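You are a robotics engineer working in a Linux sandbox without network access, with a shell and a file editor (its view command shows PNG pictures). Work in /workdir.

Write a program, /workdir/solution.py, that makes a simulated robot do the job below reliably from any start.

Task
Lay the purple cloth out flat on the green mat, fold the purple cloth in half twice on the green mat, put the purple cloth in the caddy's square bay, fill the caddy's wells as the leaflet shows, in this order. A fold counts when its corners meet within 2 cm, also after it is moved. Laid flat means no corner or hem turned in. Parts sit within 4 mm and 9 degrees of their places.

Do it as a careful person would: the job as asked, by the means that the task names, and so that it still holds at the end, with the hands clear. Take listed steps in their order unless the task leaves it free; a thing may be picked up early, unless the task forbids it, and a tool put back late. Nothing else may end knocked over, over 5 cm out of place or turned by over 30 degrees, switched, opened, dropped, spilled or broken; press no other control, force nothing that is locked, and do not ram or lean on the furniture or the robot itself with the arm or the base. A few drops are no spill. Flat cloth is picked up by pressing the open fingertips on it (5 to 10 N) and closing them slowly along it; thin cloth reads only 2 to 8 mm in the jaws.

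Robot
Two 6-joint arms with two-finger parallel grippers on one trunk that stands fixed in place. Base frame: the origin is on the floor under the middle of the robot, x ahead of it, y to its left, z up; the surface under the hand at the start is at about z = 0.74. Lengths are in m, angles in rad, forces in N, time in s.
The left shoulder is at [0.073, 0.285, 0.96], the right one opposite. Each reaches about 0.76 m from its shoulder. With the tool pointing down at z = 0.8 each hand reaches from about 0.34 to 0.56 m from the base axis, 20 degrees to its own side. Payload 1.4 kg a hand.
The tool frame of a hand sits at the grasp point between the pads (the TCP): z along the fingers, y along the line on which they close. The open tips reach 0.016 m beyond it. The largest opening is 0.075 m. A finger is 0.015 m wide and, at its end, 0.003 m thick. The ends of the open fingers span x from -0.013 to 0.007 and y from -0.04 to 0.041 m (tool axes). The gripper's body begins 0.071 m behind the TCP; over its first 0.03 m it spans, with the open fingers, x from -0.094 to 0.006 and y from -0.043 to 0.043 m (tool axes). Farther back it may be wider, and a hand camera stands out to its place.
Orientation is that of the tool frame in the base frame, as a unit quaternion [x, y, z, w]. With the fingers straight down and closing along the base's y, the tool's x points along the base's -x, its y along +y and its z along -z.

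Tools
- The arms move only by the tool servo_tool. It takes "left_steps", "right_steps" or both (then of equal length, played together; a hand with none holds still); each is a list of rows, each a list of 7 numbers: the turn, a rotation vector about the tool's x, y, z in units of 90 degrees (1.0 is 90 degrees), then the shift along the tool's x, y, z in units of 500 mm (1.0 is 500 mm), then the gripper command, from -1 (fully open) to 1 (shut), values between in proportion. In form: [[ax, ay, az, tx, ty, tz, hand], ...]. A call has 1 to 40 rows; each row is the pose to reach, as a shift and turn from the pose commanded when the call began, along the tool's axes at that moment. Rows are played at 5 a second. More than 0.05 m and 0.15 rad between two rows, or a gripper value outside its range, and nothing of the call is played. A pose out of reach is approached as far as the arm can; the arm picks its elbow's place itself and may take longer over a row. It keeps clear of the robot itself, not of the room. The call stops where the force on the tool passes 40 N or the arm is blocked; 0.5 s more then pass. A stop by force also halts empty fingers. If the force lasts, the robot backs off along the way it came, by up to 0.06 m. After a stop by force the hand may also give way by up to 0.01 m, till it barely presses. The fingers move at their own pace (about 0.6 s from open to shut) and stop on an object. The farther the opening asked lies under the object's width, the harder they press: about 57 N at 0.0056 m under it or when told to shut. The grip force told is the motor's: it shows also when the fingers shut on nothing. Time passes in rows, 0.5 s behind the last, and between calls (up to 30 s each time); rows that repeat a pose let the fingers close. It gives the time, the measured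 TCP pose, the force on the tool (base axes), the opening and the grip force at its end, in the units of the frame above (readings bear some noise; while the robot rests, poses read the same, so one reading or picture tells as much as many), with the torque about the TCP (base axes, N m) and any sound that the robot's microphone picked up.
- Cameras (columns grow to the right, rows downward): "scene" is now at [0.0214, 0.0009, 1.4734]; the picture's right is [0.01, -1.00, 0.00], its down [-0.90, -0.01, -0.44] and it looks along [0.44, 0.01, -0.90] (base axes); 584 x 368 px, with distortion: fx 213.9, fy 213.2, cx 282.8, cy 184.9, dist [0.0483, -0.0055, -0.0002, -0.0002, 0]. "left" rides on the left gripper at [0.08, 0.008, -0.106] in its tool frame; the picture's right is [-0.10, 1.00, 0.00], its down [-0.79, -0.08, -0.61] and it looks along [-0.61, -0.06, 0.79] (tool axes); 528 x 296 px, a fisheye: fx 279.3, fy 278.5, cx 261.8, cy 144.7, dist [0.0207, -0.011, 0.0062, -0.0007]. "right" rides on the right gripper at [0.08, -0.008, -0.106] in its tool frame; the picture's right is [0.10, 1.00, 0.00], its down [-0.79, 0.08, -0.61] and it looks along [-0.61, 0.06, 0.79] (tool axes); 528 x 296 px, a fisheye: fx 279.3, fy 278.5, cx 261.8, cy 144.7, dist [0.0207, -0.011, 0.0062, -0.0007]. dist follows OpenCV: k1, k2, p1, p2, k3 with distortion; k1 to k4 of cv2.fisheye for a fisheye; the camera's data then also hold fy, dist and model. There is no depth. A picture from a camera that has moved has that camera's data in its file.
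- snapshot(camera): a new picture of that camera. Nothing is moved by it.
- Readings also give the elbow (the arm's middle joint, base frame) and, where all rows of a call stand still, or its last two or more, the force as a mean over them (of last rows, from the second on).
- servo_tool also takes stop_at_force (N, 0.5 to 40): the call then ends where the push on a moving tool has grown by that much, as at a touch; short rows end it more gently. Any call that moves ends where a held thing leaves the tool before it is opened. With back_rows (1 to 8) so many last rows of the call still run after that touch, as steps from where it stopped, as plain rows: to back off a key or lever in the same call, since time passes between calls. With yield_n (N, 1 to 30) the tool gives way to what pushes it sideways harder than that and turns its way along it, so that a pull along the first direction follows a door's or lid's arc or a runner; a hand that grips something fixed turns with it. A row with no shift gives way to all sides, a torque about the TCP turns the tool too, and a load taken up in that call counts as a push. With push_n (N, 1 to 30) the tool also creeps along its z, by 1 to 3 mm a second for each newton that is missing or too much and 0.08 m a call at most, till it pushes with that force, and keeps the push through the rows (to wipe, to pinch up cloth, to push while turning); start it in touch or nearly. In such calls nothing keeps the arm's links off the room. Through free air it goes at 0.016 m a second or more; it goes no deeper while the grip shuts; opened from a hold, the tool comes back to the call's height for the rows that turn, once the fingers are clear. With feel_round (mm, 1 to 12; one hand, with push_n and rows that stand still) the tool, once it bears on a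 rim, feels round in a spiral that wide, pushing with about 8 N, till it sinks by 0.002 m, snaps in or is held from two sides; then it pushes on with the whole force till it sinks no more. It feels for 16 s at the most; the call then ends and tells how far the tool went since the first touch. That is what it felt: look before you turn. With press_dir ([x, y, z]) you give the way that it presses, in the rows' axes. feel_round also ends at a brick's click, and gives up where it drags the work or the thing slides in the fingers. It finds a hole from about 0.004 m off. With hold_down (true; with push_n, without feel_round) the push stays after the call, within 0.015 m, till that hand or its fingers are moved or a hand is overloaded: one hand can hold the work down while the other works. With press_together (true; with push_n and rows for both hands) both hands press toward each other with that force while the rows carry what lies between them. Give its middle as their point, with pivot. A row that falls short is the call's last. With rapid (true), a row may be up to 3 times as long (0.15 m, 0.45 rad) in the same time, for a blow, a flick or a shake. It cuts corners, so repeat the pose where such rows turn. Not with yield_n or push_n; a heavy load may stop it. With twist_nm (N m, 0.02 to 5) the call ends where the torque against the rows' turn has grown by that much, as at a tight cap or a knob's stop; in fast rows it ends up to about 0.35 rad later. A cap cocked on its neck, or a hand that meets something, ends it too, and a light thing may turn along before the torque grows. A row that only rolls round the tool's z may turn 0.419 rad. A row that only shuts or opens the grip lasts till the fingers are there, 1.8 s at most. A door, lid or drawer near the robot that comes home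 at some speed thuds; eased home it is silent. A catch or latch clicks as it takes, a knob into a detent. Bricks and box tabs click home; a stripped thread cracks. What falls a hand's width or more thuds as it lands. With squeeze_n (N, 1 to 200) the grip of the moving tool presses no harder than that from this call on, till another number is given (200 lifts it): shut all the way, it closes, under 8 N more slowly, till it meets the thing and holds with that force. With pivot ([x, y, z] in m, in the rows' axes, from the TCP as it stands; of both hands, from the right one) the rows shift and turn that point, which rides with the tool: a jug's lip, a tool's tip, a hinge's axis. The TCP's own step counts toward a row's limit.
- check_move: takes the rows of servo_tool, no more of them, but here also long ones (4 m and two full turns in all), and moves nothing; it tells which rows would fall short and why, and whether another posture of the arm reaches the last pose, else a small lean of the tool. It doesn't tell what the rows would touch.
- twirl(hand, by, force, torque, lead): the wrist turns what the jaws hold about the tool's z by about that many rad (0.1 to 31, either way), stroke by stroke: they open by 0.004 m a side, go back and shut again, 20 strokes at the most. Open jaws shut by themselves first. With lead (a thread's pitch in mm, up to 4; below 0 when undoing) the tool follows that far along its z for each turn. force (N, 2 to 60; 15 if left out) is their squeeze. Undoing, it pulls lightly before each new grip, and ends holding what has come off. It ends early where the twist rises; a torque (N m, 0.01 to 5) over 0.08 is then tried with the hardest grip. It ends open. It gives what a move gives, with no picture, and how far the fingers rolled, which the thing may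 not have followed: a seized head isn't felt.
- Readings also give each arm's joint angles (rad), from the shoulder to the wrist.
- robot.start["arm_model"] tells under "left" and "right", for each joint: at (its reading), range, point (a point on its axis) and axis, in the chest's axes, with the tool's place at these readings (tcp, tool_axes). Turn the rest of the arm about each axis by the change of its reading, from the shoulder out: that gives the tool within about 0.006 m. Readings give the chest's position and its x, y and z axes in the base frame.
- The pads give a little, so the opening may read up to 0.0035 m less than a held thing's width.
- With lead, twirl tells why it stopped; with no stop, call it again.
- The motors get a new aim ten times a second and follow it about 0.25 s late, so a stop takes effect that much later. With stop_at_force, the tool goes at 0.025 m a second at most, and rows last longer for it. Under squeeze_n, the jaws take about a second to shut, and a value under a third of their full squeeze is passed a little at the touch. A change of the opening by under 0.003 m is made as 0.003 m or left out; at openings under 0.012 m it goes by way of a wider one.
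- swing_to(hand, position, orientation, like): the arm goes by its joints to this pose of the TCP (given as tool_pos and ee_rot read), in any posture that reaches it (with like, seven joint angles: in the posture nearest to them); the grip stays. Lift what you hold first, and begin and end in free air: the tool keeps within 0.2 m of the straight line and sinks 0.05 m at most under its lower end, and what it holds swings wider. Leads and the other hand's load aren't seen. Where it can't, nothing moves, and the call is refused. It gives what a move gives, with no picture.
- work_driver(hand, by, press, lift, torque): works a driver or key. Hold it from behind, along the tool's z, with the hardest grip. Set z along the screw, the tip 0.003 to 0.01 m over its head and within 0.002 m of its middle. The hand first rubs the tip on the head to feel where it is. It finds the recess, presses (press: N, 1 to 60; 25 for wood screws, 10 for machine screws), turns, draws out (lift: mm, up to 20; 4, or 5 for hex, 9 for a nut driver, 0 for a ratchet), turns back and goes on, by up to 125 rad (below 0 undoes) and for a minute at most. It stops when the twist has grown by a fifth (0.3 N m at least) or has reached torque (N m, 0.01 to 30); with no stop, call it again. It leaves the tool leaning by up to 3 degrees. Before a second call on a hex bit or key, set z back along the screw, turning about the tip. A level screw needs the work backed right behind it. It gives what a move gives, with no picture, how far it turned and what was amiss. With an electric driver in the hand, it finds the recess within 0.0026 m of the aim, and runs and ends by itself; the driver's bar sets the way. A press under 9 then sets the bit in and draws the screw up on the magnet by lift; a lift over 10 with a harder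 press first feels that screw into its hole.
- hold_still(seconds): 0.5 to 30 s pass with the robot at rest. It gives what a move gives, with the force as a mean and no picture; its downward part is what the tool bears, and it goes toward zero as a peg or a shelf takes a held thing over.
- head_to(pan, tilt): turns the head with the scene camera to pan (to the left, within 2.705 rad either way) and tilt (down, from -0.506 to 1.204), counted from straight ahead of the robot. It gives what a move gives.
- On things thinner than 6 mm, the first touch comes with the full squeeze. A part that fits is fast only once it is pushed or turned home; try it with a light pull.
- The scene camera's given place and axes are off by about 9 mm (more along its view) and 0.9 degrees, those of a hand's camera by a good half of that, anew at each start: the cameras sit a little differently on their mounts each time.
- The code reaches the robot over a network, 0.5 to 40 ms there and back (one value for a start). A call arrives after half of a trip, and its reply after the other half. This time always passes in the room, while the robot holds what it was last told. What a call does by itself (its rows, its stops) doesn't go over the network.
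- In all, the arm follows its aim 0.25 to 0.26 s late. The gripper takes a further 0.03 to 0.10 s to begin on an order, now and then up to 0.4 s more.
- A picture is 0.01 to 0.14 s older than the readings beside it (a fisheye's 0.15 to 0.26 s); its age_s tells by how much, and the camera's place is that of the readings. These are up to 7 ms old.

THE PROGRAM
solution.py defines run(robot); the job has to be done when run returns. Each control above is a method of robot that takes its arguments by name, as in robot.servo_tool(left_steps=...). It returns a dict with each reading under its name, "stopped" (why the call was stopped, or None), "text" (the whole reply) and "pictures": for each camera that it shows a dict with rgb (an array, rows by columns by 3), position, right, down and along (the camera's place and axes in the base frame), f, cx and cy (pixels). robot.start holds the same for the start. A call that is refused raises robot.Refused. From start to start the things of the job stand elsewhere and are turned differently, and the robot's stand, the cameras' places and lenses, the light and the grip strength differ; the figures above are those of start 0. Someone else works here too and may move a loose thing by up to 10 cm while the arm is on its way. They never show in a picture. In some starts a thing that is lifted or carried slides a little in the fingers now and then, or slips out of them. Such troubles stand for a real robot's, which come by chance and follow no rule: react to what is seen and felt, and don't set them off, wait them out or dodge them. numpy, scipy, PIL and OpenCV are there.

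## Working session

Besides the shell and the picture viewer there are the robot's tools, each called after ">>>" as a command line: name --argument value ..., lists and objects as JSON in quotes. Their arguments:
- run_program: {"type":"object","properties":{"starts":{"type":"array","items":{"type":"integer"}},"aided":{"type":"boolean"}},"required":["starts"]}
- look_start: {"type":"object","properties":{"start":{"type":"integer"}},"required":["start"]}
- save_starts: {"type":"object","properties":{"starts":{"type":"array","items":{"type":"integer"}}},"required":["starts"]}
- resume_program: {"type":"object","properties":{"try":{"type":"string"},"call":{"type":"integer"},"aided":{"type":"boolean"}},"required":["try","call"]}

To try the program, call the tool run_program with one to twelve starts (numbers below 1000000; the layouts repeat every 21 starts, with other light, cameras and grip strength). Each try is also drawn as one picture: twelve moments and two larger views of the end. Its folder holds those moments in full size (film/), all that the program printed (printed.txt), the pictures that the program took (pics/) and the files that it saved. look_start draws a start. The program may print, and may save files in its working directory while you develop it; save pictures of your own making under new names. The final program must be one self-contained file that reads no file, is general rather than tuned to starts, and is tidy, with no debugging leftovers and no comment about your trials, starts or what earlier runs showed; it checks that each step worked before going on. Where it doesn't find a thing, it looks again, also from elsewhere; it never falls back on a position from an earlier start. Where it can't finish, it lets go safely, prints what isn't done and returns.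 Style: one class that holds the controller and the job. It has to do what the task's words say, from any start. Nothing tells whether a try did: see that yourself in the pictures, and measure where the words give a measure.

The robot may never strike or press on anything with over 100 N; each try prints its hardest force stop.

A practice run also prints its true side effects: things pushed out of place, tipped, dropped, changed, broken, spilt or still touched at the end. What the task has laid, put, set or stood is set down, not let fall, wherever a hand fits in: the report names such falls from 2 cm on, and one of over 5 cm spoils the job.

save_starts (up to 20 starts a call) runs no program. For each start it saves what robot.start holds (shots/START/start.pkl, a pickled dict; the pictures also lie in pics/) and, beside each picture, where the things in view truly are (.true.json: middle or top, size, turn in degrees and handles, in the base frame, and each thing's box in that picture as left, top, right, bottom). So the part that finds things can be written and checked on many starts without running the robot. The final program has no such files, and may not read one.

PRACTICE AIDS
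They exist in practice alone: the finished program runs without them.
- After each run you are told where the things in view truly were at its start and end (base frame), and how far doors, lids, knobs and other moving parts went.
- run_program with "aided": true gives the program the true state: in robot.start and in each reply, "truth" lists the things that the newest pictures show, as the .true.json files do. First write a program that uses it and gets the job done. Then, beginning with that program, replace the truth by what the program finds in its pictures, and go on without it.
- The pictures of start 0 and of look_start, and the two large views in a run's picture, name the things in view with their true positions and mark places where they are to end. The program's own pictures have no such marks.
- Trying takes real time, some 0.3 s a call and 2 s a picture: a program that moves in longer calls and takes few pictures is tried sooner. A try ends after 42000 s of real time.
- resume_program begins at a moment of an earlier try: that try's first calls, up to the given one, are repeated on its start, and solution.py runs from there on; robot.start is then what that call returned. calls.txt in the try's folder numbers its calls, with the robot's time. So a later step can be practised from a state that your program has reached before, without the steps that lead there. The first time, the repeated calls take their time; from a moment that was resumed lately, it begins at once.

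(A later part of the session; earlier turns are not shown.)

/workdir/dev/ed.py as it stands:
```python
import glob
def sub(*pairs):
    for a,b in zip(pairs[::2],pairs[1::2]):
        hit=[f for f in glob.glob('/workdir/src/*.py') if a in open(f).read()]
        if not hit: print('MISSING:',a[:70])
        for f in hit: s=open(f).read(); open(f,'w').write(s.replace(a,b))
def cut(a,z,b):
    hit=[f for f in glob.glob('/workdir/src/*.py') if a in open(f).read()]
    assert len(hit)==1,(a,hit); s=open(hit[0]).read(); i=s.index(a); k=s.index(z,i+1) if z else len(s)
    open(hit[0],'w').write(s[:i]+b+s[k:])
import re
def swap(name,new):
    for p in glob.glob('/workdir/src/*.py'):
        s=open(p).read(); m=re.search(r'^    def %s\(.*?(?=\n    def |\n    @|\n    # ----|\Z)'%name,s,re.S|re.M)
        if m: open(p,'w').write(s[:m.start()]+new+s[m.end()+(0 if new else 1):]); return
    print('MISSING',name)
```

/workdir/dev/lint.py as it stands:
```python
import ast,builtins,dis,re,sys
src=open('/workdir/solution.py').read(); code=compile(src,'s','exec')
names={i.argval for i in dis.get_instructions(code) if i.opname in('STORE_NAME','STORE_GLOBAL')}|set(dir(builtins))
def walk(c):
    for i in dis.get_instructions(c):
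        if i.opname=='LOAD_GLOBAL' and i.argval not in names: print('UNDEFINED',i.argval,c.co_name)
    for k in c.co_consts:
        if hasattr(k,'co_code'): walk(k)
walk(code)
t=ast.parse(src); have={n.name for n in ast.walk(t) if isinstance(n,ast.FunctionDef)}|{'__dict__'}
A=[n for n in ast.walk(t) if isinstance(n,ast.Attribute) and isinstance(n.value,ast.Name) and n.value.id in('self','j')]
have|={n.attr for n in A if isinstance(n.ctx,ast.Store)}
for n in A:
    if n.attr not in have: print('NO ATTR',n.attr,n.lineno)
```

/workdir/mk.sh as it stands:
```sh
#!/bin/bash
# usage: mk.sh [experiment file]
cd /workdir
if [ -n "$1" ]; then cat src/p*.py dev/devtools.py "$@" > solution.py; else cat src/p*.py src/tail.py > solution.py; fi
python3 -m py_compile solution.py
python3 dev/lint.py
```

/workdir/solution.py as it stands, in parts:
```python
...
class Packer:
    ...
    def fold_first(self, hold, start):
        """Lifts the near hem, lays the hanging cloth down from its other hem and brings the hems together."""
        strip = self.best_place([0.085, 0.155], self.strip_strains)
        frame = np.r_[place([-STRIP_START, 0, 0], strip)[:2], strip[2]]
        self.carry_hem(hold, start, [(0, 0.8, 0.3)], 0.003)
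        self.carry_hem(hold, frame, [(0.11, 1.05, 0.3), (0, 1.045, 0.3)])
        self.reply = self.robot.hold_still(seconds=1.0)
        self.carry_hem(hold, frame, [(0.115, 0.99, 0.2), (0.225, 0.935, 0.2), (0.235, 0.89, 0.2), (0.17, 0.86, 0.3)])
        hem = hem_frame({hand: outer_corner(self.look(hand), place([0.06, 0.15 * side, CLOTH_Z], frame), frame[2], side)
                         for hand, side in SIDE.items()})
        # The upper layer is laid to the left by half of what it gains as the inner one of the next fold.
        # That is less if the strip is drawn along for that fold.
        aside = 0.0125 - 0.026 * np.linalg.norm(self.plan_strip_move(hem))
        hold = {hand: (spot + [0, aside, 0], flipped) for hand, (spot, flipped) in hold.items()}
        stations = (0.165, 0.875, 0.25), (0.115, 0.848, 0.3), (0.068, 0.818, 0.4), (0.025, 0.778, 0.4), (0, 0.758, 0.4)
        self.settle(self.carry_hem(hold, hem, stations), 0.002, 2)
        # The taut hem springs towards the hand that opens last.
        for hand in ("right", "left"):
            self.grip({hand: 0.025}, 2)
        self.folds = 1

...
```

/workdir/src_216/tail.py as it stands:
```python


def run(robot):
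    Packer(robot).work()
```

```bash
cd /workdir && python3 - <<'EOF'
import sys
sys.path.insert(0,'dev')
from ed import *
sub('aside = 0.0125 - 0.026 *','aside = 0.014 - 0.026 *')
EOF
./mk.sh | grep -v "NO ATTR"; cp solution.py safe_233.py; grep -n "allowance =" solution.py; grep -c "truth" solution.py; wc -l solution.py
```

```text
1635:        allowance = np.array([0.02, 0.032]) * (distance("right", self.bay()) - 0.565)
0
2086 solution.py
```

>>> run_program --starts '[1012,1013,1014,1015,1016,1017,1018,1019,1020,1021,1022,1023]'

```text
start 1012: the program ran to its end; ended at 598 s after 367 calls; force stops 0; side effects: none; picture: runs/233_start1012/film.png
truly, at the start (base frame, m): purple cloth middle [0.485, 0.067, 0.749], its own corners [[0.561, -0.01, 0.762], [0.322, 0.151, 0.766], [0.375, 0.129, 0.748], [0.656, 0.061, 0.743]], 43% lying open; green mat top [0.604, 0.336, 0.741], turned -104.0 degrees; caddy's square bay top [0.519, -0.136, 0.745], turned -104.0 degrees; wax tin middle [0.35, -0.135, 0.76], turned 37.0 degrees; chrome paste tin middle [0.296, -0.302, 0.76], turned -45.0 degrees; alloy polish bottle middle [0.336, -0.237, 0.782], turned -118.0 degrees; touch-up paint bottle middle [0.283, -0.121, 0.77], turned 80.0 degrees; visor spray bottle middle [0.225, -0.309, 0.785], turned 80.0 degrees; saddle soap bottle middle [0.289, -0.025, 0.78], turned -131.0 degrees; spoke brush middle [0.202, -0.25, 0.777], turned 137.0 degrees; caddy middle [0.504, -0.195, 0.755], turned -104.0 degrees
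truly, at the end (base frame, m): purple cloth middle [0.509, -0.14, 0.759], its own corners [[0.442, -0.067, 0.772], [0.455, -0.059, 0.758], [0.458, -0.061, 0.748], [0.446, -0.066, 0.777]], 26% lying open; green mat top [0.604, 0.336, 0.741], turned -104.0 degrees; caddy's square bay top [0.519, -0.136, 0.745], turned -104.0 degrees; wax tin middle [0.428, -0.245, 0.765], turned 16.0 degrees; chrome paste tin middle [0.488, -0.26, 0.765], turned -82.0 degrees; alloy polish bottle middle [0.545, -0.274, 0.787], turned -128.0 degrees; touch-up paint bottle middle [0.406, -0.302, 0.775], turned 22.0 degrees; visor spray bottle middle [0.49, -0.321, 0.79], turned 131.0 degrees; saddle soap bottle middle [0.537, -0.332, 0.785], turned 175.0 degrees; spoke brush middle [0.447, -0.31, 0.782], turned 162.0 degrees

start 1013: the program ran to its end; ended at 1106 s after 630 calls; force stops 0; side effects: none; picture: runs/233_start1013/film.png
truly, at the start (base frame, m): purple cloth middle [0.496, 0.03, 0.749], its own corners [[0.598, -0.005, 0.762], [0.313, 0.033, 0.766], [0.369, 0.036, 0.748], [0.652, 0.101, 0.743]], 43% lying open; green mat top [0.483, 0.324, 0.741], turned -77.0 degrees; caddy's square bay top [0.616, -0.136, 0.745], turned -77.0 degrees; wax tin middle [0.434, -0.325, 0.76], turned 78.0 degrees; chrome paste tin middle [0.519, -0.397, 0.76], turned 119.0 degrees; alloy polish bottle middle [0.332, -0.085, 0.782], turned -128.0 degrees; touch-up paint bottle middle [0.457, -0.171, 0.77], turned 120.0 degrees; visor spray bottle middle [0.402, -0.161, 0.785], turned -155.0 degrees; saddle soap bottle middle [0.453, -0.089, 0.78], turned -150.0 degrees; spoke brush middle [0.43, -0.229, 0.777], turned -91.0 degrees
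truly, at the end (base frame, m): purple cloth middle [0.602, -0.14, 0.758], its own corners [[0.512, -0.098, 0.776], [0.517, -0.097, 0.758], [0.517, -0.106, 0.751], [0.507, -0.111, 0.785]], 28% lying open; green mat top [0.483, 0.324, 0.741], turned -77.0 degrees; caddy's square bay top [0.616, -0.137, 0.745], turned -78.0 degrees; wax tin middle [0.584, -0.272, 0.765], turned 79.0 degrees; chrome paste tin middle [0.643, -0.26, 0.765], turned 129.0 degrees; alloy polish bottle middle [0.7, -0.247, 0.787], turned -162.0 degrees; touch-up paint bottle middle [0.588, -0.333, 0.775], turned 125.0 degrees; visor spray bottle middle [0.672, -0.315, 0.79], turned -179.0 degrees; saddle soap bottle middle [0.509, -0.068, 0.81], turned -152.0 degrees; spoke brush middle [0.628, -0.325, 0.782], turned -107.0 degrees; orange t-shirt middle [0.258, 0.671, 0.778], its own corners (two of the hem, then the upper outer ends) [[0.186, 0.655, 0.741], [0.253, 0.684, 0.741], [0.331, 0.591, 0.741], [0.191, 0.742, 0.741]], the middle of its top edge [0.337, 0.679, 0.747], 19% lying open
Trying again, as the wax tin slipped out of the fingers.
Trying again, as the fingers missed the chrome paste tin.
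Trying again, as the saddle soap bottle did not go into its well.
Trying again, as the saddle soap bottle did not go into its well.
Trying again, as the saddle soap bottle did not go into its well.
Trying again, as the saddle soap bottle is not where it was seen.
Trying again, as the saddle soap bottle is not where it was seen.
Trying again, as the saddle soap bottle is not where it was seen.
Trying again, as the saddle soap bottle is not where it was seen.
Trying again, as the saddle soap bottle is not where it was seen.
Trying again, as the saddle soap bottle is not where it was seen.
Trying again, as the saddle soap bottle is not where it was seen.
Trying again, as the saddle soap bottle is not where it was seen.
Trying again, as the saddle soap bottle is not where it was seen.
Not done: filling the wells (the saddle soap bottle could not be put into its well).

start 1014: the program ran to its end; ended at 745 s after 462 calls; force stops 0; side effects: none; picture: runs/233_start1014/film.png
truly, at the start (base frame, m): purple cloth middle [0.402, -0.211, 0.749], its own corners [[0.491, -0.272, 0.762], [0.225, -0.161, 0.766], [0.281, -0.172, 0.748], [0.571, -0.183, 0.743]], 43% lying open; green mat top [0.465, 0.076, 0.741], turned -92.0 degrees; caddy's square bay top [0.475, -0.403, 0.745], turned -92.0 degrees; wax tin middle [0.285, -0.437, 0.76], turned 117.0 degrees; chrome paste tin middle [0.298, -0.593, 0.76], turned 167.0 degrees; alloy polish bottle middle [0.216, -0.639, 0.782], turned -40.0 degrees; touch-up paint bottle middle [0.237, -0.309, 0.77], turned 69.0 degrees; visor spray bottle middle [0.25, -0.529, 0.785], turned 114.0 degrees; saddle soap bottle middle [0.312, -0.524, 0.78], turned -96.0 degrees; spoke brush middle [0.217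, -0.38, 0.777], turned -76.0 degrees; caddy middle [0.473, -0.464, 0.755], turned -92.0 degrees
truly, at the end (base frame, m): purple cloth middle [0.48, -0.4, 0.758], its own corners [[0.415, -0.318, 0.757], [0.413, -0.32, 0.752], [0.414, -0.337, 0.748], [0.411, -0.328, 0.765]], 26% lying open; green mat top [0.465, 0.076, 0.741], turned -92.0 degrees; caddy's square bay top [0.475, -0.403, 0.745], turned -92.0 degrees; wax tin middle [0.409, -0.526, 0.765], turned 114.0 degrees; chrome paste tin middle [0.47, -0.529, 0.765], turned -167.0 degrees; alloy polish bottle middle [0.529, -0.532, 0.787], turned 1.0 degrees; touch-up paint bottle middle [0.399, -0.586, 0.775], turned 93.0 degrees; visor spray bottle middle [0.484, -0.59, 0.79], turned 98.0 degrees; saddle soap bottle middle [0.532, -0.593, 0.785], turned -68.0 degrees; spoke brush middle [0.439, -0.588, 0.782], turned -148.0 degrees; orange t-shirt middle [0.337, 0.47, 0.778], its own corners (two of the hem, then the upper outer ends) [[0.264, 0.473, 0.741], [0.335, 0.484, 0.741], [0.387, 0.373, 0.741], [0.29, 0.556, 0.741]], the middle of its top edge [0.415, 0.457, 0.747], 19% lying open; caddy middle [0.473, -0.464, 0.755], turned -92.0 degrees
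Trying again, as the wax tin slipped out of the fingers.
Trying again, as the saddle soap bottle did not go into its well.

start 1015: the program ran to its end; ended at 613 s after 382 calls; force stops 0; side effects: none; picture: runs/233_start1015/film.png
truly, at the start (base frame, m): purple cloth middle [0.459, 0.081, 0.749], its own corners [[0.562, 0.047, 0.762], [0.276, 0.081, 0.766], [0.332, 0.086, 0.748], [0.614, 0.154, 0.743]], 43% lying open; green mat top [0.442, 0.375, 0.741], turned -77.0 degrees; caddy's square bay top [0.582, -0.084, 0.745], turned -77.0 degrees; wax tin middle [0.43, -0.119, 0.76], turned -78.0 degrees; chrome paste tin middle [0.496, -0.331, 0.76], turned -81.0 degrees; alloy polish bottle middle [0.392, -0.057, 0.782], turned 8.0 degrees; touch-up paint bottle middle [0.318, -0.111, 0.77], turned 51.0 degrees; visor spray bottle middle [0.422, -0.281, 0.785], turned -30.0 degrees; saddle soap bottle middle [0.37, -0.153, 0.78], turned 107.0 degrees; spoke brush middle [0.39, -0.361, 0.777], turned -106.0 degrees; caddy middle [0.596, -0.143, 0.755], turned -77.0 degrees
truly, at the end (base frame, m): purple cloth middle [0.572, -0.088, 0.758], its own corners [[0.485, -0.038, 0.76], [0.481, -0.046, 0.761], [0.483, -0.05, 0.748], [0.482, -0.048, 0.769]], 26% lying open; green mat top [0.442, 0.375, 0.741], turned -77.0 degrees; caddy's square bay top [0.582, -0.084, 0.745], turned -77.0 degrees; wax tin middle [0.553, -0.22, 0.765], turned -95.0 degrees; chrome paste tin middle [0.61, -0.206, 0.765], turned -62.0 degrees; alloy polish bottle middle [0.668, -0.193, 0.787], turned -19.0 degrees; touch-up paint bottle middle [0.558, -0.281, 0.775], turned 18.0 degrees; visor spray bottle middle [0.641, -0.261, 0.79], turned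 -32.0 degrees; saddle soap bottle middle [0.687, -0.25, 0.785], turned 85.0 degrees; spoke brush middle [0.597, -0.271, 0.782], turned -95.0 degrees; orange t-shirt middle [0.213, 0.72, 0.778], its own corners (two of the hem, then the upper outer ends) [[0.142, 0.703, 0.741], [0.208, 0.732, 0.741], [0.287, 0.64, 0.741], [0.145, 0.789, 0.741]], the middle of its top edge [0.292, 0.728, 0.747], 19% lying open

start 1016: the program ran to its end; ended at 618 s after 371 calls; force stops 0; side effects: none; picture: runs/233_start1016/film.png
truly, at the start (base frame, m): purple cloth middle [0.429, 0.107, 0.749], its own corners [[0.517, 0.046, 0.762], [0.253, 0.159, 0.766], [0.308, 0.148, 0.748], [0.598, 0.133, 0.743]], 43% lying open; green mat top [0.495, 0.394, 0.741], turned -93.0 degrees; caddy's square bay top [0.5, -0.085, 0.745], turned -93.0 degrees; wax tin middle [0.306, -0.125, 0.76], turned 164.0 degrees; chrome paste tin middle [0.352, -0.001, 0.76], turned 111.0 degrees; alloy polish bottle middle [0.244, -0.031, 0.782], turned 36.0 degrees; touch-up paint bottle middle [0.243, -0.194, 0.77], turned -21.0 degrees; visor spray bottle middle [0.348, -0.193, 0.785], turned 21.0 degrees; saddle soap bottle middle [0.261, -0.256, 0.78], turned -136.0 degrees; spoke brush middle [0.338, -0.313, 0.777], turned -81.0 degrees; caddy middle [0.496, -0.146, 0.755], turned -93.0 degrees
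truly, at the end (base frame, m): purple cloth middle [0.498, -0.093, 0.758], its own corners [[0.418, -0.034, 0.757], [0.429, -0.019, 0.757], [0.429, -0.026, 0.748], [0.418, -0.033, 0.763]], 27% lying open; green mat top [0.495, 0.394, 0.741], turned -93.0 degrees; caddy's square bay top [0.499, -0.085, 0.745], turned -93.0 degrees; wax tin middle [0.431, -0.208, 0.765], turned 143.0 degrees; chrome paste tin middle [0.493, -0.211, 0.765], turned 77.0 degrees; alloy polish bottle middle [0.551, -0.214, 0.787], turned -18.0 degrees; touch-up paint bottle middle [0.42, -0.267, 0.775], turned -79.0 degrees; visor spray bottle middle [0.506, -0.272, 0.79], turned 5.0 degrees; saddle soap bottle middle [0.554, -0.275, 0.785], turned 166.0 degrees; spoke brush middle [0.461, -0.27, 0.782], turned -77.0 degrees; orange t-shirt middle [0.373, 0.789, 0.778], its own corners (two of the hem, then the upper outer ends) [[0.299, 0.793, 0.741], [0.371, 0.803, 0.741], [0.421, 0.692, 0.741], [0.327, 0.875, 0.741]], the middle of its top edge [0.451, 0.775, 0.747], 19% lying open

start 1017: the program ran to its end; ended at 788 s after 504 calls; force stops 0; side effects: none; picture: runs/233_start1017/film.png
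truly, at the start (base frame, m): purple cloth middle [0.444, 0.077, 0.749], its own corners [[0.552, 0.077, 0.762], [0.27, 0.02, 0.766], [0.322, 0.042, 0.748], [0.568, 0.195, 0.743]], 43% lying open; green mat top [0.335, 0.351, 0.741], turned -58.0 degrees; caddy's square bay top [0.612, -0.041, 0.745], turned -58.0 degrees; wax tin middle [0.456, -0.142, 0.76], turned 160.0 degrees; chrome paste tin middle [0.543, -0.28, 0.76], turned -63.0 degrees; alloy polish bottle middle [0.486, -0.214, 0.782], turned 154.0 degrees; touch-up paint bottle middle [0.546, -0.206, 0.77], turned -146.0 degrees; visor spray bottle middle [0.487, -0.337, 0.785], turned -43.0 degrees; saddle soap bottle middle [0.374, -0.101, 0.78], turned -163.0 degrees; spoke brush middle [0.415, -0.217, 0.777], turned 168.0 degrees
truly, at the end (base frame, m): purple cloth middle [0.597, -0.048, 0.758], its own corners [[0.498, -0.022, 0.759], [0.501, -0.019, 0.754], [0.502, -0.032, 0.748], [0.501, -0.016, 0.77]], 27% lying open; green mat top [0.335, 0.351, 0.741], turned -58.0 degrees; caddy's square bay top [0.603, -0.049, 0.745], turned -61.0 degrees; wax tin middle [0.613, -0.187, 0.765], turned 169.0 degrees; chrome paste tin middle [0.665, -0.158, 0.765], turned -11.0 degrees; alloy polish bottle middle [0.717, -0.13, 0.787], turned 138.0 degrees; touch-up paint bottle middle [0.633, -0.245, 0.775], turned -168.0 degrees; visor spray bottle middle [0.709, -0.204, 0.79], turned -23.0 degrees; saddle soap bottle middle [0.751, -0.18, 0.785], turned 168.0 degrees; spoke brush middle [0.669, -0.226, 0.782], turned 162.0 degrees; orange t-shirt middle [0.009, 0.606, 0.778], its own corners (two of the hem, then the upper outer ends) [[-0.053, 0.567, 0.741], [0.0, 0.616, 0.741], [0.105, 0.553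, 0.741], [-0.077, 0.651, 0.741]], the middle of its top edge [0.082, 0.638, 0.747], 19% lying open; folded yellow t-shirt middle [0.201, 0.736, 0.771], turned -57.0 degrees; folded blue t-shirt middle [0.215, 0.735, 0.75], turned -60.0 degrees

start 1018: the program ran to its end; ended at 600 s after 377 calls; force stops 0; side effects: none; picture: runs/233_start1018/film.png
truly, at the start (base frame, m): purple cloth middle [0.482, 0.069, 0.749], its own corners [[0.571, 0.008, 0.762], [0.306, 0.12, 0.766], [0.362, 0.109, 0.748], [0.652, 0.096, 0.743]], 43% lying open; green mat top [0.547, 0.356, 0.741], turned -93.0 degrees; caddy's square bay top [0.554, -0.123, 0.745], turned -93.0 degrees; wax tin middle [0.314, -0.125, 0.76], turned -27.0 degrees; chrome paste tin middle [0.35, -0.248, 0.76], turned -39.0 degrees; alloy polish bottle middle [0.312, -0.05, 0.782], turned 32.0 degrees; touch-up paint bottle middle [0.354, -0.327, 0.77], turned 153.0 degrees; visor spray bottle middle [0.404, -0.327, 0.785], turned -62.0 degrees; saddle soap bottle middle [0.417, -0.05, 0.78], turned 150.0 degrees; spoke brush middle [0.395, -0.153, 0.777], turned 117.0 degrees; caddy middle [0.552, -0.184, 0.755], turned -93.0 degrees
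truly, at the end (base frame, m): purple cloth middle [0.552, -0.122, 0.758], its own corners [[0.481, -0.048, 0.759], [0.485, -0.044, 0.756], [0.487, -0.044, 0.748], [0.49, -0.051, 0.766]], 26% lying open; green mat top [0.547, 0.356, 0.741], turned -93.0 degrees; caddy's square bay top [0.554, -0.123, 0.745], turned -93.0 degrees; wax tin middle [0.486, -0.246, 0.765], turned -56.0 degrees; chrome paste tin middle [0.549, -0.249, 0.765], turned -40.0 degrees; alloy polish bottle middle [0.607, -0.252, 0.787], turned -9.0 degrees; touch-up paint bottle middle [0.477, -0.306, 0.775], turned 158.0 degrees; visor spray bottle middle [0.562, -0.31, 0.79], turned -59.0 degrees; saddle soap bottle middle [0.61, -0.312, 0.785], turned 113.0 degrees; spoke brush middle [0.517, -0.308, 0.782], turned 92.0 degrees

start 1019: the program ran to its end; ended at 650 s after 429 calls; force stops 0; side effects: none; picture: runs/233_start1019/film.png
truly, at the start (base frame, m): purple cloth middle [0.531, -0.209, 0.749], its own corners [[0.628, -0.255, 0.762], [0.349, -0.187, 0.766], [0.405, -0.189, 0.748], [0.693, -0.155, 0.743]], 43% lying open; green mat top [0.549, 0.085, 0.741], turned -83.0 degrees; caddy's square bay top [0.633, -0.387, 0.745], turned -83.0 degrees; wax tin middle [0.412, -0.489, 0.76], turned 68.0 degrees; chrome paste tin middle [0.462, -0.358, 0.76], turned -9.0 degrees; alloy polish bottle middle [0.499, -0.573, 0.782], turned 27.0 degrees; touch-up paint bottle middle [0.444, -0.639, 0.77], turned 32.0 degrees; visor spray bottle middle [0.435, -0.583, 0.785], turned -165.0 degrees; saddle soap bottle middle [0.396, -0.343, 0.78], turned -105.0 degrees; spoke brush middle [0.495, -0.501, 0.777], turned 171.0 degrees
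truly, at the end (base frame, m): purple cloth middle [0.604, -0.394, 0.758], its own corners [[0.519, -0.334, 0.76], [0.53, -0.321, 0.757], [0.532, -0.334, 0.748], [0.528, -0.332, 0.768]], 26% lying open; green mat top [0.549, 0.085, 0.741], turned -83.0 degrees; caddy's square bay top [0.608, -0.396, 0.745], turned -89.0 degrees; wax tin middle [0.553, -0.524, 0.765], turned 73.0 degrees; chrome paste tin middle [0.612, -0.522, 0.765], turned -112.0 degrees; alloy polish bottle middle [0.67, -0.523, 0.787], turned 19.0 degrees; touch-up paint bottle middle [0.544, -0.584, 0.775], turned -2.0 degrees; visor spray bottle middle [0.632, -0.583, 0.79], turned -140.0 degrees; saddle soap bottle middle [0.679, -0.581, 0.785], turned -122.0 degrees; spoke brush middle [0.585, -0.585, 0.782], turned 171.0 degrees; orange t-shirt middle [0.361, 0.454, 0.777], its own corners (two of the hem, then the upper outer ends) [[0.289, 0.446, 0.741], [0.358, 0.467, 0.741], [0.426, 0.366, 0.741], [0.302, 0.531, 0.741]], the middle of its top edge [0.441, 0.453, 0.747], 19% lying open

start 1020: the program ran to its end; ended at 570 s after 367 calls; force stops 0; side effects: none; picture: runs/233_start1020/film.png
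truly, at the start (base frame, m): purple cloth middle [0.425, -0.22, 0.749], its own corners [[0.515, -0.279, 0.762], [0.247, -0.174, 0.766], [0.303, -0.184, 0.748], [0.593, -0.188, 0.743]], 43% lying open; green mat top [0.481, 0.069, 0.741], turned -91.0 degrees; caddy's square bay top [0.502, -0.41, 0.745], turned -91.0 degrees; wax tin middle [0.354, -0.432, 0.76], turned -89.0 degrees; chrome paste tin middle [0.328, -0.62, 0.76], turned 100.0 degrees; alloy polish bottle middle [0.352, -0.337, 0.782], turned -26.0 degrees; touch-up paint bottle middle [0.353, -0.501, 0.77], turned -58.0 degrees; visor spray bottle middle [0.258, -0.597, 0.785], turned 107.0 degrees; saddle soap bottle middle [0.259, -0.447, 0.78], turned 88.0 degrees; spoke brush middle [0.245, -0.385, 0.777], turned -16.0 degrees; caddy middle [0.501, -0.471, 0.755], turned -91.0 degrees
truly, at the end (base frame, m): purple cloth middle [0.506, -0.406, 0.757], its own corners [[0.439, -0.324, 0.758], [0.437, -0.328, 0.754], [0.44, -0.34, 0.748], [0.44, -0.332, 0.766]], 27% lying open; green mat top [0.481, 0.069, 0.741], turned -91.0 degrees; caddy's square bay top [0.502, -0.41, 0.745], turned -91.0 degrees; wax tin middle [0.44, -0.536, 0.765], turned -97.0 degrees; chrome paste tin middle [0.5, -0.536, 0.765], turned 122.0 degrees; alloy polish bottle middle [0.559, -0.538, 0.787], turned -44.0 degrees; touch-up paint bottle middle [0.43, -0.595, 0.775], turned -63.0 degrees; visor spray bottle middle [0.516, -0.597, 0.79], turned 139.0 degrees; saddle soap bottle middle [0.564, -0.598, 0.785], turned 145.0 degrees; spoke brush middle [0.471, -0.596, 0.782], turned -113.0 degrees; orange t-shirt middle [0.345, 0.46, 0.777], its own corners (two of the hem, then the upper outer ends) [[0.272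, 0.461, 0.741], [0.343, 0.473, 0.741], [0.397, 0.364, 0.741], [0.297, 0.544, 0.741]], the middle of its top edge [0.424, 0.448, 0.747], 19% lying open

start 1021: the program ran to its end; ended at 809 s after 492 calls; force stops 0; side effects: none; picture: runs/233_start1021/film.png
truly, at the start (base frame, m): purple cloth middle [0.466, -0.227, 0.749], its own corners [[0.565, -0.271, 0.762], [0.284, -0.21, 0.766], [0.341, -0.21, 0.748], [0.628, -0.17, 0.744]], 42% lying open; green mat top [0.499, 0.062, 0.741], turned -82.0 degrees; caddy's square bay top [0.593, -0.408, 0.745], turned -82.0 degrees; wax tin middle [0.367, -0.499, 0.76], turned 136.0 degrees; chrome paste tin middle [0.439, -0.627, 0.76], turned 69.0 degrees; alloy polish bottle middle [0.345, -0.366, 0.782], turned -81.0 degrees; touch-up paint bottle middle [0.451, -0.516, 0.77], turned -21.0 degrees; visor spray bottle middle [0.41, -0.563, 0.785], turned -87.0 degrees; saddle soap bottle middle [0.43, -0.404, 0.78], turned 171.0 degrees; spoke brush middle [0.334, -0.569, 0.777], turned 102.0 degrees; caddy middle [0.602, -0.469, 0.755], turned -82.0 degrees
truly, at the end (base frame, m): purple cloth middle [0.585, -0.404, 0.758], its own corners [[0.497, -0.351, 0.76], [0.502, -0.343, 0.755], [0.508, -0.353, 0.748], [0.503, -0.35, 0.766]], 26% lying open; green mat top [0.499, 0.062, 0.741], turned -82.0 degrees; caddy's square bay top [0.593, -0.408, 0.745], turned -82.0 degrees; wax tin middle [0.551, -0.541, 0.765], turned -167.0 degrees; chrome paste tin middle [0.611, -0.532, 0.765], turned 18.0 degrees; alloy polish bottle middle [0.669, -0.526, 0.787], turned -81.0 degrees; touch-up paint bottle middle [0.55, -0.602, 0.775], turned -33.0 degrees; visor spray bottle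 middle [0.635, -0.591, 0.79], turned -59.0 degrees; saddle soap bottle middle [0.683, -0.584, 0.785], turned 170.0 degrees; spoke brush middle [0.592, -0.599, 0.782], turned 154.0 degrees; orange t-shirt middle [0.304, 0.427, 0.777], its own corners (two of the hem, then the upper outer ends) [[0.231, 0.416, 0.741], [0.299, 0.44, 0.741], [0.369, 0.34, 0.741], [0.242, 0.503, 0.741]], the middle of its top edge [0.383, 0.427, 0.747], 19% lying open
Trying again, as the fingers missed the wax tin.

start 1022: the program ran to its end; ended at 579 s after 357 calls; force stops 0; side effects: none; picture: runs/233_start1022/film.png
truly, at the start (base frame, m): purple cloth middle [0.511, 0.047, 0.749], its own corners [[0.604, -0.008, 0.762], [0.332, 0.086, 0.766], [0.388, 0.079, 0.748], [0.678, 0.085, 0.743]], 43% lying open; green mat top [0.557, 0.338, 0.741], turned -89.0 degrees; caddy's square bay top [0.596, -0.14, 0.745], turned -89.0 degrees; wax tin middle [0.418, -0.08, 0.76], turned -17.0 degrees; chrome paste tin middle [0.442, -0.241, 0.76], turned 85.0 degrees; alloy polish bottle middle [0.447, -0.323, 0.782], turned -72.0 degrees; touch-up paint bottle middle [0.341, -0.212, 0.77], turned 87.0 degrees; visor spray bottle middle [0.353, -0.359, 0.785], turned 80.0 degrees; saddle soap bottle middle [0.401, -0.165, 0.78], turned -20.0 degrees; spoke brush middle [0.331, -0.023, 0.777], turned 53.0 degrees; caddy middle [0.597, -0.201, 0.755], turned -89.0 degrees
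truly, at the end (base frame, m): purple cloth middle [0.584, -0.143, 0.758], its own corners [[0.502, -0.082, 0.774], [0.507, -0.077, 0.759], [0.508, -0.088, 0.751], [0.51, -0.083, 0.774]], 26% lying open; green mat top [0.557, 0.338, 0.741], turned -89.0 degrees; caddy's square bay top [0.596, -0.14, 0.745], turned -89.0 degrees; wax tin middle [0.54, -0.266, 0.765], turned -43.0 degrees; chrome paste tin middle [0.6, -0.265, 0.765], turned 80.0 degrees; alloy polish bottle middle [0.657, -0.265, 0.787], turned -67.0 degrees; touch-up paint bottle middle [0.53, -0.327, 0.775], turned 66.0 degrees; visor spray bottle middle [0.616, -0.326, 0.79], turned 88.0 degrees; saddle soap bottle middle [0.664, -0.324, 0.785], turned -46.0 degrees; spoke brush middle [0.571, -0.327, 0.782], turned 5.0 degrees; orange t-shirt middle [0.406, 0.723, 0.778], its own corners (two of the hem, then the upper outer ends) [[0.332, 0.722, 0.741], [0.403, 0.737, 0.741], [0.461, 0.629, 0.741], [0.354, 0.806, 0.741]], the middle of its top edge [0.485, 0.715, 0.747], 19% lying open

start 1023: the program ran to its end; ended at 898 s after 494 calls; force stops 1, the hardest at 43 N; side effects: none; picture: runs/233_start1023/film.png
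truly, at the start (base frame, m): purple cloth middle [0.52, 0.054, 0.749], its own corners [[0.604, -0.013, 0.762], [0.348, 0.118, 0.766], [0.402, 0.103, 0.748], [0.69, 0.069, 0.743]], 43% lying open; green mat top [0.606, 0.336, 0.741], turned -97.0 degrees; caddy's square bay top [0.577, -0.143, 0.745], turned -97.0 degrees; wax tin middle [0.334, -0.17, 0.76], turned -175.0 degrees; chrome paste tin middle [0.393, -0.343, 0.76], turned -31.0 degrees; alloy polish bottle middle [0.401, -0.262, 0.782], turned 119.0 degrees; touch-up paint bottle middle [0.326, -0.303, 0.77], turned -99.0 degrees; visor spray bottle middle [0.313, -0.243, 0.785], turned 140.0 degrees; saddle soap bottle middle [0.358, -0.074, 0.78], turned 42.0 degrees; spoke brush middle [0.417, -0.145, 0.777], turned -44.0 degrees; caddy middle [0.57, -0.203, 0.755], turned -97.0 degrees
truly, at the end (base frame, m): purple cloth middle [0.576, -0.14, 0.759], its own corners [[0.502, -0.063, 0.76], [0.507, -0.065, 0.754], [0.524, -0.066, 0.748], [0.513, -0.062, 0.765]], 26% lying open; green mat top [0.606, 0.336, 0.741], turned -97.0 degrees; caddy's square bay top [0.577, -0.143, 0.745], turned -97.0 degrees; wax tin middle [0.386, 0.075, 0.764], turned -17.0 degrees; chrome paste tin middle [0.562, -0.269, 0.765], turned -20.0 degrees; alloy polish bottle middle [0.41, -0.274, 0.782], turned 119.0 degrees; touch-up paint bottle middle [0.326, -0.303, 0.77], turned -99.0 degrees; visor spray bottle middle [0.311, -0.245, 0.785], turned 138.0 degrees; saddle soap bottle middle [0.358, -0.074, 0.78], turned 42.0 degrees; spoke brush middle [0.417, -0.145, 0.777], turned -44.0 degrees
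Trying again, as a corner of the cloth was missed or bunched up.
Trying again, as the fingers missed the wax tin.
Trying again, as the hand has no way to set the wax tin aside.
Trying again, as the hand has no way to set the wax tin aside.
Not done: filling the wells (the wax tin could not be put into its well).
```

```bash
cd /workdir && ls runs/233_start1013 runs/233_start1013/film; ls runs/233_start1013/pics | wc -l; cat src/p5_parts.py
```

```text
runs/233_start1013:
calls.txt
film
film.png
pics
printed.txt
solution.py

runs/233_start1013/film:
00_0s.png
01_60s.png
02_107s.png
03_198s.png
04_316s.png
05_458s.png
06_538s.png
07_690s.png
08_910s.png
09_1011s.png
10_1054s.png
11_1106s.png
224

    # ---- Filling the wells -------------------------------------------------------------
    def plan_hold(self, part, foot, height, lean, play, dips=(0,)):
        """The roomiest pose in which the right hand holds a part that stands at `foot`, and tilts it by one of `dips`."""
        opening, facing, options = 2 * (part.radius + play), bearing("right", foot), []
        moved = {part: (foot, np.eye(3))}
        for swivel, dip in product(np.arange(-1.8, 1.81, 0.15), dips):
            tip, axes = holding_pose(foot, height, facing + swivel, lean)
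            q, margin = self.solve("right", (tip, axes))
            if margin > 0.1:
                tilt = turn(dip * np.cross(UP, axes[:, 1]))
                poses = [(tip, axes)] + [(foot + tilt @ (tip - foot) + lift, tilt @ axes)
                                         for lift in (0.012 * UP, 0.035 * UP + 0.008 * towards(facing))]
                fingers, body = np.min([self.clearance(pose, opening, moved) for pose in poses[:2]], 0)
                lacks = np.maximum([abs(swivel), 0.008 - fingers, 0.02 - body, 0.03 - gap_to_robot(poses[0]), 1.0 - q[2]], 0)
                cost = lacks @ [0.15, 60, 30, 30, 2]
                options.append((cost, poses, cost, dip))
        poses, cost, dip = self.choose("right", options, opening, moved, (0.002, 0.004))
        return SimpleNamespace(cost=cost, pose=poses[0], axes=poses[0][1], side=np.sign(dip) * poses[0][1][:, 1])

    def plan_move(self, part):
        """How the right hand takes a loose part, and how it sets it into its well."""
        heights = [(0, 0.034), (0.2, 0.6 * part.height), (0.6, part.height - 0.005)][:1 if part.profile is TIN else 3]
        grips = sorted((extra + abs(lean - 0.2), height, lean) for extra, height in heights for lean in np.arange(0, 1.01, 0.1))
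        least, best = np.inf, None
        for cost, height, lean in grips:
            if cost < least:
                with suppress(Trouble):
                    seating = self.plan_hold(part, self.well(part) + 0.003 * UP, height, lean, 0.004, (DIP, -DIP))
                    taking = self.plan_hold(part, self.poses[part][0], height, lean, 0.01)
                    if cost + taking.cost + seating.cost < least:
                        least, best = cost + taking.cost + seating.cost, (taking, seating)
        if best is None:
            raise Trouble(f"the hand has no way to move the {part.name}")
        return best

    def spot_part(self, part, views, within, headings, limit):
        """Looks for a loose part round its last place, and refines its pose. Tells whether it was found."""
        pose = self.poses[part]
        for half, step in ((within, 0.004), (0.004, 0.001)):
            spot, steps = spot_under(part, pose), np.arange(-half, half + step / 2, step)
            spots = self.resting(part, grid((*spot[:2], 0), steps, steps, 0).reshape(-1, 3))
            misfits, feet, postures = part_guesses(views, part, spots, headings)
            posture, best = np.unravel_index(misfits.argmin(), misfits.shape)
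            pose = feet[posture][best], postures[posture]
            headings = heading(pose[1][:, 2]) + np.arange(-0.2, 0.21, 0.05) if posture else ()
        found = misfits.min() < limit - 0.06 * bool(posture)
        if found:
            self.poses[part] = pose
            if np.linalg.norm(pose[0] - self.well(part)) < 0.004:
                self.seated.append(part)
            elif not posture:
                self.poses[part] = fit_part(views[-1], part, pose, [0.002] * 2 + [1e-4] * 4, 0.003)
        return found

    def inspect_part(self, part):
        """Looks at a loose part as the hand will come to it and, unless it plainly stands there, from above."""
        hand, (eye, lens), spot, views = "right", self.mount["right"], spot_under(part, self.poses[part]), []
        self.rise(hand, z=0.875)
        if self.stands(part):
            with suppress(Trouble):
                axes = self.plan_move(part)[0].axes
                ray, offset = axes @ lens @ [0, -0.4, 1], axes @ (eye - TIP)
                tip = spot + ray * (0.865 + offset[2] - spot[2]) / ray[2] - offset
                tip[0] += max(SHOULDER_PLATE[1][0] + 0.02 - tip[0] - offset[0], 0) * (tip[1] + offset[1] > SHOULDER_PLATE[0][1])
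                self.swing({hand: self.reach(hand, tip, axes)}, {hand: FULL_OPENING})
                views.append(self.look(hand))
                if self.spot_part(part, views, 0.016, (), 0.4):
                    return
        self.swing({hand: self.viewpoint(hand, spot, 0.27, 0.8 * np.sign(self.mat[2] - bearing(hand, spot)), 0.875, 0.25)},
                   {hand: FULL_OPENING})
        if not self.spot_part(part, views + [self.look(hand)], 0.056, np.arange(0, 6.2, 0.3), 0.56):
            self.lose(part, spot)
            raise Trouble(f"the {part.name} is not where it was seen")

    def stands(self, part):
        return self.poses[part][1][2, 2] > 0.5

    def grasp_part(self, part, tip, axes, play=0.01):
        """Comes down round a part and shuts the fingers, which draws it to their middle."""
        hand, (foot, posture), opening = "right", self.poses[part], 2 * (part.radius + play)
        self.follow({hand: [(at_height(tip, foot[2] + 0.115), axes)]}, openings={hand: opening}, adapt=True)
        self.touch_down({hand: (tip, axes)}, 0, foot[2] + max(part.height * posture[2, 2], part.radius) + 0.012 - tip[2])
        self.settle({hand: tip}, 0.0015, 2)
        self.grip({hand: 0.0}, squeeze_n=200)
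        if not part.radius < self.width(hand) + 0.004 < 2 * part.radius + 0.01:
            self.grip({hand: opening})
            self.lose(part, spot_under(part, self.poses[part]))
            raise Trouble(f"the fingers missed the {part.name}")
        tip, axes = self.pose(hand)
        axis = unit(posture[:, 2] @ axes * [1, 0, 1])
        self.held = {part: ((foot - tip) @ axes * [1, 0, 1], about_y(np.arctan2(axis[0], axis[2])))}

    def free_spots(self, part):
        """The spots on the table that leave most room round a part and are handy for the right arm."""
        spots = self.table_spots(0.025)
        gaps = [gap_to_part(spots, other, pose) for other, pose in self.poses.items() if other is not part]
        gaps += [gap_to_box(local(spots, self.caddy)[:, :2], -CADDY_HALF - [0.1, 0], CADDY_HALF),
                 *(local(spots, self.mat)[:, :2] + [0.26, 0.72]).T]
        strain = np.abs(np.linalg.norm((spots - arm_base("right"))[:, :2], axis=1) - 0.38)
        return spots[np.argsort(strain - 4 * np.minimum(np.min(gaps, 0), 0.09))[:12]]

    def plan_aside(self, part):
        """The poses in which the hand takes a part and stands it on a free spot, or at least lays it there more handily."""
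        (foot, posture), spots = self.poses[part], self.free_spots(part)
        slants = (0.2, 0.4, 0.6, 0.8) if self.stands(part) else (0.95, 1.05, 0.85, 1.15, 1.57, 1.35, 1.8, 2.0, 2.2)
        for play, share, slant, side in product((0.01, 0.004), (0.58, 0.85, 0.3), slants, (1, -1)):
            options, lean, opening, height = [], side * slant, 2 * (part.radius + play), max(share * part.height, 0.026)
            sideways = holding_pose(np.zeros(3), height, np.pi * (lean < 0), lean)
            with suppress(Trouble):
                first = (self.plan_hold(part, foot, height, lean, play).pose if self.stands(part) else
                         compose((foot + 0.002 * UP, lying_axes(heading(posture[:, 2]))), sideways))
                self.choose("right", [(0, [first, (first[0] + 0.06 * UP, first[1])])], opening, {part: (foot, posture)}, (0, 0.004))
                for (cost, spot), swivel in product(enumerate(spots), np.arange(-3, 3.1, 0.3)):
                    angle = bearing("right", spot) + swivel
                    bed = spot + part.radius * UP + part.height / 2 * towards(angle), lying_axes(angle + np.pi)
                    pose = holding_pose(spot, height, angle, lean) if slant < 1.2 else compose(bed, sideways)
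                    options.append((0.1 * cost + abs(swivel), [pose, (pose[0] + 0.08 * UP, pose[1])]))
                return first, self.choose("right", options, opening, {part: (foot - UP, posture)}, (0.01, 0.008))[0][0], play
        raise Trouble(f"the hand has no way to set the {part.name} aside")

    def set_aside(self, part):
        """Stands a part that has fallen over, or is in the way, on a free spot of the table."""
        first, last, play = self.plan_aside(part)
        self.swing({"right": self.reach("right", at_height(first[0], 0.88), first[1])})
        self.grasp_part(part, *first, play)
        self.carry_part(part, [(at_height(first[0], 0.87), first[1])])
        self.swing({"right": self.reach("right", at_height(last[0], 0.9), last[1])})
        self.carry_part(part, [(last[0] + 0.025 * UP, last[1])])
        self.follow({"right": [(last[0] - 0.002 * UP, last[1])]}, 0.005)
        self.release_part(part)

    def held_foot(self, part):
        return compose(self.pose("right"), self.held[part])[0]

    def carrying_pose(self, part, foot, axes, tilt=np.zeros(3)):
        """The pose, with about these axes, that has the held part's foot at `foot` and its top tilted as given."""
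        held = self.held[part]
        axes = turn(np.cross(axes @ held[1][:, 2], unit(UP + tilt))) @ axes
        return foot - axes @ held[0], axes

    def carrying_height(self, part, axes):
        """How high the held part's foot has to be for it and the hand to pass over all that is on the way to its well."""
        start, end = self.pose("right"), self.carrying_pose(part, at_height(self.well(part), self.held_foot(part)[2]), axes)
        for lift in np.arange(0.045, 0.12, 0.01):
            gaps = []
            for share in np.linspace(0, 1, 20):
                pose = nudged(between(start, end, share), np.r_[lift * UP, 0, 0, 0])
                foot, posture = compose(pose, self.held[part])
                gaps += self.clearance(pose, self.width("right"), {part: (foot - UP, posture)})
                gaps += [gap_to_part(foot + part.radius * np.array([towards(angle) for angle in range(19)]), other, there).min()
                         for other, there in self.poses.items() if other is not part]
            if min(gaps) > 0.014:
                break
        return self.held_foot(part)[2] + lift

    def carry_part(self, part, route):
        done = self.follow({"right": route}, 0.015, adapt=True)
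        if not done:
            self.reply = self.robot.hold_still(seconds=1.0)
        if self.width("right") < 0.008:
            self.poses[part] = self.resting(part, self.held_foot(part)[None])[0], np.eye(3)
            self.held = {}
            self.lose(part)
            raise Trouble(f"the {part.name} slipped out of the fingers")
        return done

    def release_part(self, part):
        tip, axes = self.pose("right")
        self.poses[part] = compose((tip, axes), self.held.pop(part))
        self.grip({"right": self.width("right") + 0.01})
        self.follow({"right": [(at_height(tip, self.poses[part][0][2] + part.height + 0.025), axes)]}, 0.015, adapt=True)

    def line_up(self, part, grasp):
        """Looks at the held part and its well together. Gives the well's place as the arm reckons it."""
        view = self.look("right", ("caddy",))
        tool = view.tool[0] + view.tool[1] @ TIP, view.tool[1]
        for other in self.seated:
            if np.linalg.norm(self.well(other) - view.pose[0]) < np.linalg.norm(self.well(part) - view.pose[0]):
                view.hidden = np.maximum(view.hidden, part_mask(view, other, self.poses[other]))
        foot, axes = fit_part(view, part, compose(tool, grasp), [0.002, 0.001, 0.0004, 0.005, 0.005, 1e-4], 0.003)
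        self.held[part] = tool[1].T @ (foot - tool[0]), tool[1].T @ axes
        return self.held_foot(part) + self.well(part) - foot

    def dip_part(self, part, well, seating):
        """Dips the tilted part's low edge into the well, which centres it, and rights it on the way down."""
        def pose(offset, height, tilt, across=0.0):
            foot = well + offset * seating.side + across * np.cross(seating.side, UP) + height * UP
            return self.carrying_pose(part, foot, seating.axes, tilt * seating.side)

        start = pose(-0.0015, 0.024 + DIP * part.radius, DIP)
        self.follow({"right": [start]}, 0.004)
        if self.pose("right")[0][2] > start[0][2] + 0.01:
            return False
        self.settle({"right": start[0]}, 0.001)
        spirals = [[(radius * np.sin(angle) * 0.7, radius * np.cos(angle)) for angle in np.arange(0, 7, 1.05)] + [(0, 0)]
                   for radius in (0.005, 0.009)]
        for stage, enough in (([(-0.0015, 0.018, DIP), (0.0015, 0.014, DIP), (0.001, 0.009, DIP)], 0.0125),
                              ([(0, 0.005, 0), (0, -0.001, 0)], 0.007)):
            for stations in [stage] + [[(offset, *stage[-1][1:], across) for offset, across in spiral] for spiral in spirals]:
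                self.follow({"right": [pose(*station) for station in stations]}, 0.003 if stations is stage else 0.005)
                if self.held_foot(part)[2] - well[2] < enough:
                    break
            else:
                return False
        return True

    def seat_part(self, part):
        """Sets a standing part into its well, or back where it stood if it will not go in."""
        taking, seating = self.plan_move(part)
        self.grasp_part(part, *taking.pose)
        (tip, axes), well, grasp, high = self.pose("right"), self.well(part), self.held[part], self.carrying_height(part, seating.axes)
        lifted = tip + (high - self.held_foot(part)[2]) * UP, axes
        route = [lifted, self.carrying_pose(part, at_height(well, high), seating.axes)]
        for across in (0, 0.004, -0.004, 0):
            if not self.carry_part(part, route + [self.carrying_pose(part, well + 0.037 * UP, seating.axes, DIP * seating.side)]):
                break
            route, well = [], self.line_up(part, grasp)
            if self.dip_part(part, well + across * np.cross(seating.side, UP), seating):
                self.release_part(part)
                return
        # The part may have slid down in the fingers, so it goes back higher and is set down by touch.
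        self.rise("right", z=lifted[0][2] + 0.028)
        self.carry_part(part, [(lifted[0] + 0.028 * UP, axes), (tip + 0.035 * UP, axes)])
        self.press(["right"])
        self.release_part(part)
        self.measure_caddy()
        raise Trouble(f"the {part.name} did not go into its well")

    def check_well(self, part):
        """Makes sure that the part that was just let go stands on the floor of its well."""
        self.poses[part] = self.well(part), np.eye(3)
        self.spot_part(part, [self.look("right", ("caddy",))], 0.012, (), 0.56)
        if part not in self.seated:
            self.lose(part)
            raise Trouble(f"the {part.name} does not stand in its well")

    def slide_caddy(self, shift):
        """Slides the caddy by the tin in its nearest well."""
        hand, tin, holds = "right", next(part for part in PARTS if part.well == 0), []
        self.measure_caddy()
        for lean in np.arange(0, 1.01, 0.1):
            with suppress(Trouble):
                hold = self.plan_hold(tin, self.well(tin), 0.0375, lean, 0.006)
                holds.append((hold.cost + lean, [hold.pose, (hold.pose[0] + shift + 0.03 * unit(shift), hold.axes)]))
        tip, axes = self.choose(hand, holds, FULL_OPENING, room=(-1, -1))[0][0]
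        self.hover({hand: (tip, axes)}, FULL_OPENING, rise=0.09)
        self.look(hand, ("caddy",))
        self.grasp_part(tin, tip, axes, 0.006)
        self.seated.remove(tin)
        for _ in range(18):
            left = (tip + shift - self.pose(hand)[0]) @ unit(shift)
            if left < 0.004 or np.linalg.norm(self.reply[hand + "_force"]) > 28 or self.width(hand) < tin.radius:
                break
            goal = tip + shift - max(left - 0.015, 0) * unit(shift) + 0.003 * UP
            self.play({hand: self.command[hand] + np.outer([0.3, 0.6, 0.9], self.solve(hand, (goal, axes))[0] - self.joints(hand))})
        self.play({hand: np.linspace(self.command[hand], self.joints(hand), 4)[1:]})
        self.caddy[:2] += (self.held_foot(tin) - self.well(tin))[:2]
        self.release_part(tin)
        self.measure_caddy()
        self.hover({hand: (tip + shift, self.reach(hand, tip + shift, tool_axes(bearing(hand, tip), 0.2))[1])}, FULL_OPENING, rise=0.1)
        self.check_well(tin)

    def room_before_caddy(self):
        """How far the caddy can be drawn towards the robot, and the loose part that stops it."""
        front = outline(np.c_[CADDY_HALF * [[-1, -1.1], [-1, 1.1]], [0.75, 0.75]], 0.004, closed=False)[0]
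        for room, part in product(np.arange(0, 0.12, 0.002), self.loose()):
            if gap_to_part(place(front - [room, 0, 0], self.caddy), part, self.poses[part]).min() < 0.01 + 0.15 * room:
                break
        return room, part

    def advance(self, part):
        """Takes the next step towards seating a part; a well at the arm's limit is first drawn nearer."""
        excess = distance("right", self.well(part)) - (0.62 if part.profile is TIN else 0.65)
        room, nearest = self.room_before_caddy()
        far = excess > 0.025 and any(other.well == 0 for other in self.seated)
        if far and room > excess - 0.015:
            self.slide_caddy(-min(room, excess) * towards(self.caddy[2]))
            return
        part = nearest if far else part
        self.inspect_part(part)
        if part in self.seated:
            return
        if far or not self.stands(part):
            self.set_aside(part)
        else:
            self.seat_part(part)
            self.check_well(part)

    def fill_wells(self):
        """Seats the parts step by step as the leaflet shows; within a step, the one with the nearer well first."""
        tries, home = [], at_height(self.caddy, 0)
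        while self.loose():
            self.survey_table()
            part = min(self.loose(), key=lambda part: (part.step, tries.count(part) // 3, distance("right", self.well(part))))
            if tries.count(part) > 11:
                raise Trouble(f"the {part.name} could not be put into its well")
            tries.append(part)
            try:
                self.advance(part)
            except Trouble as trouble:
                print(f"Trying again, as {trouble}.")
        for _ in range(3):
            shift = home - at_height(self.caddy, 0)
            if np.linalg.norm(shift) > 0.035:
                self.slide_caddy(shift - 0.02 * unit(shift))
```

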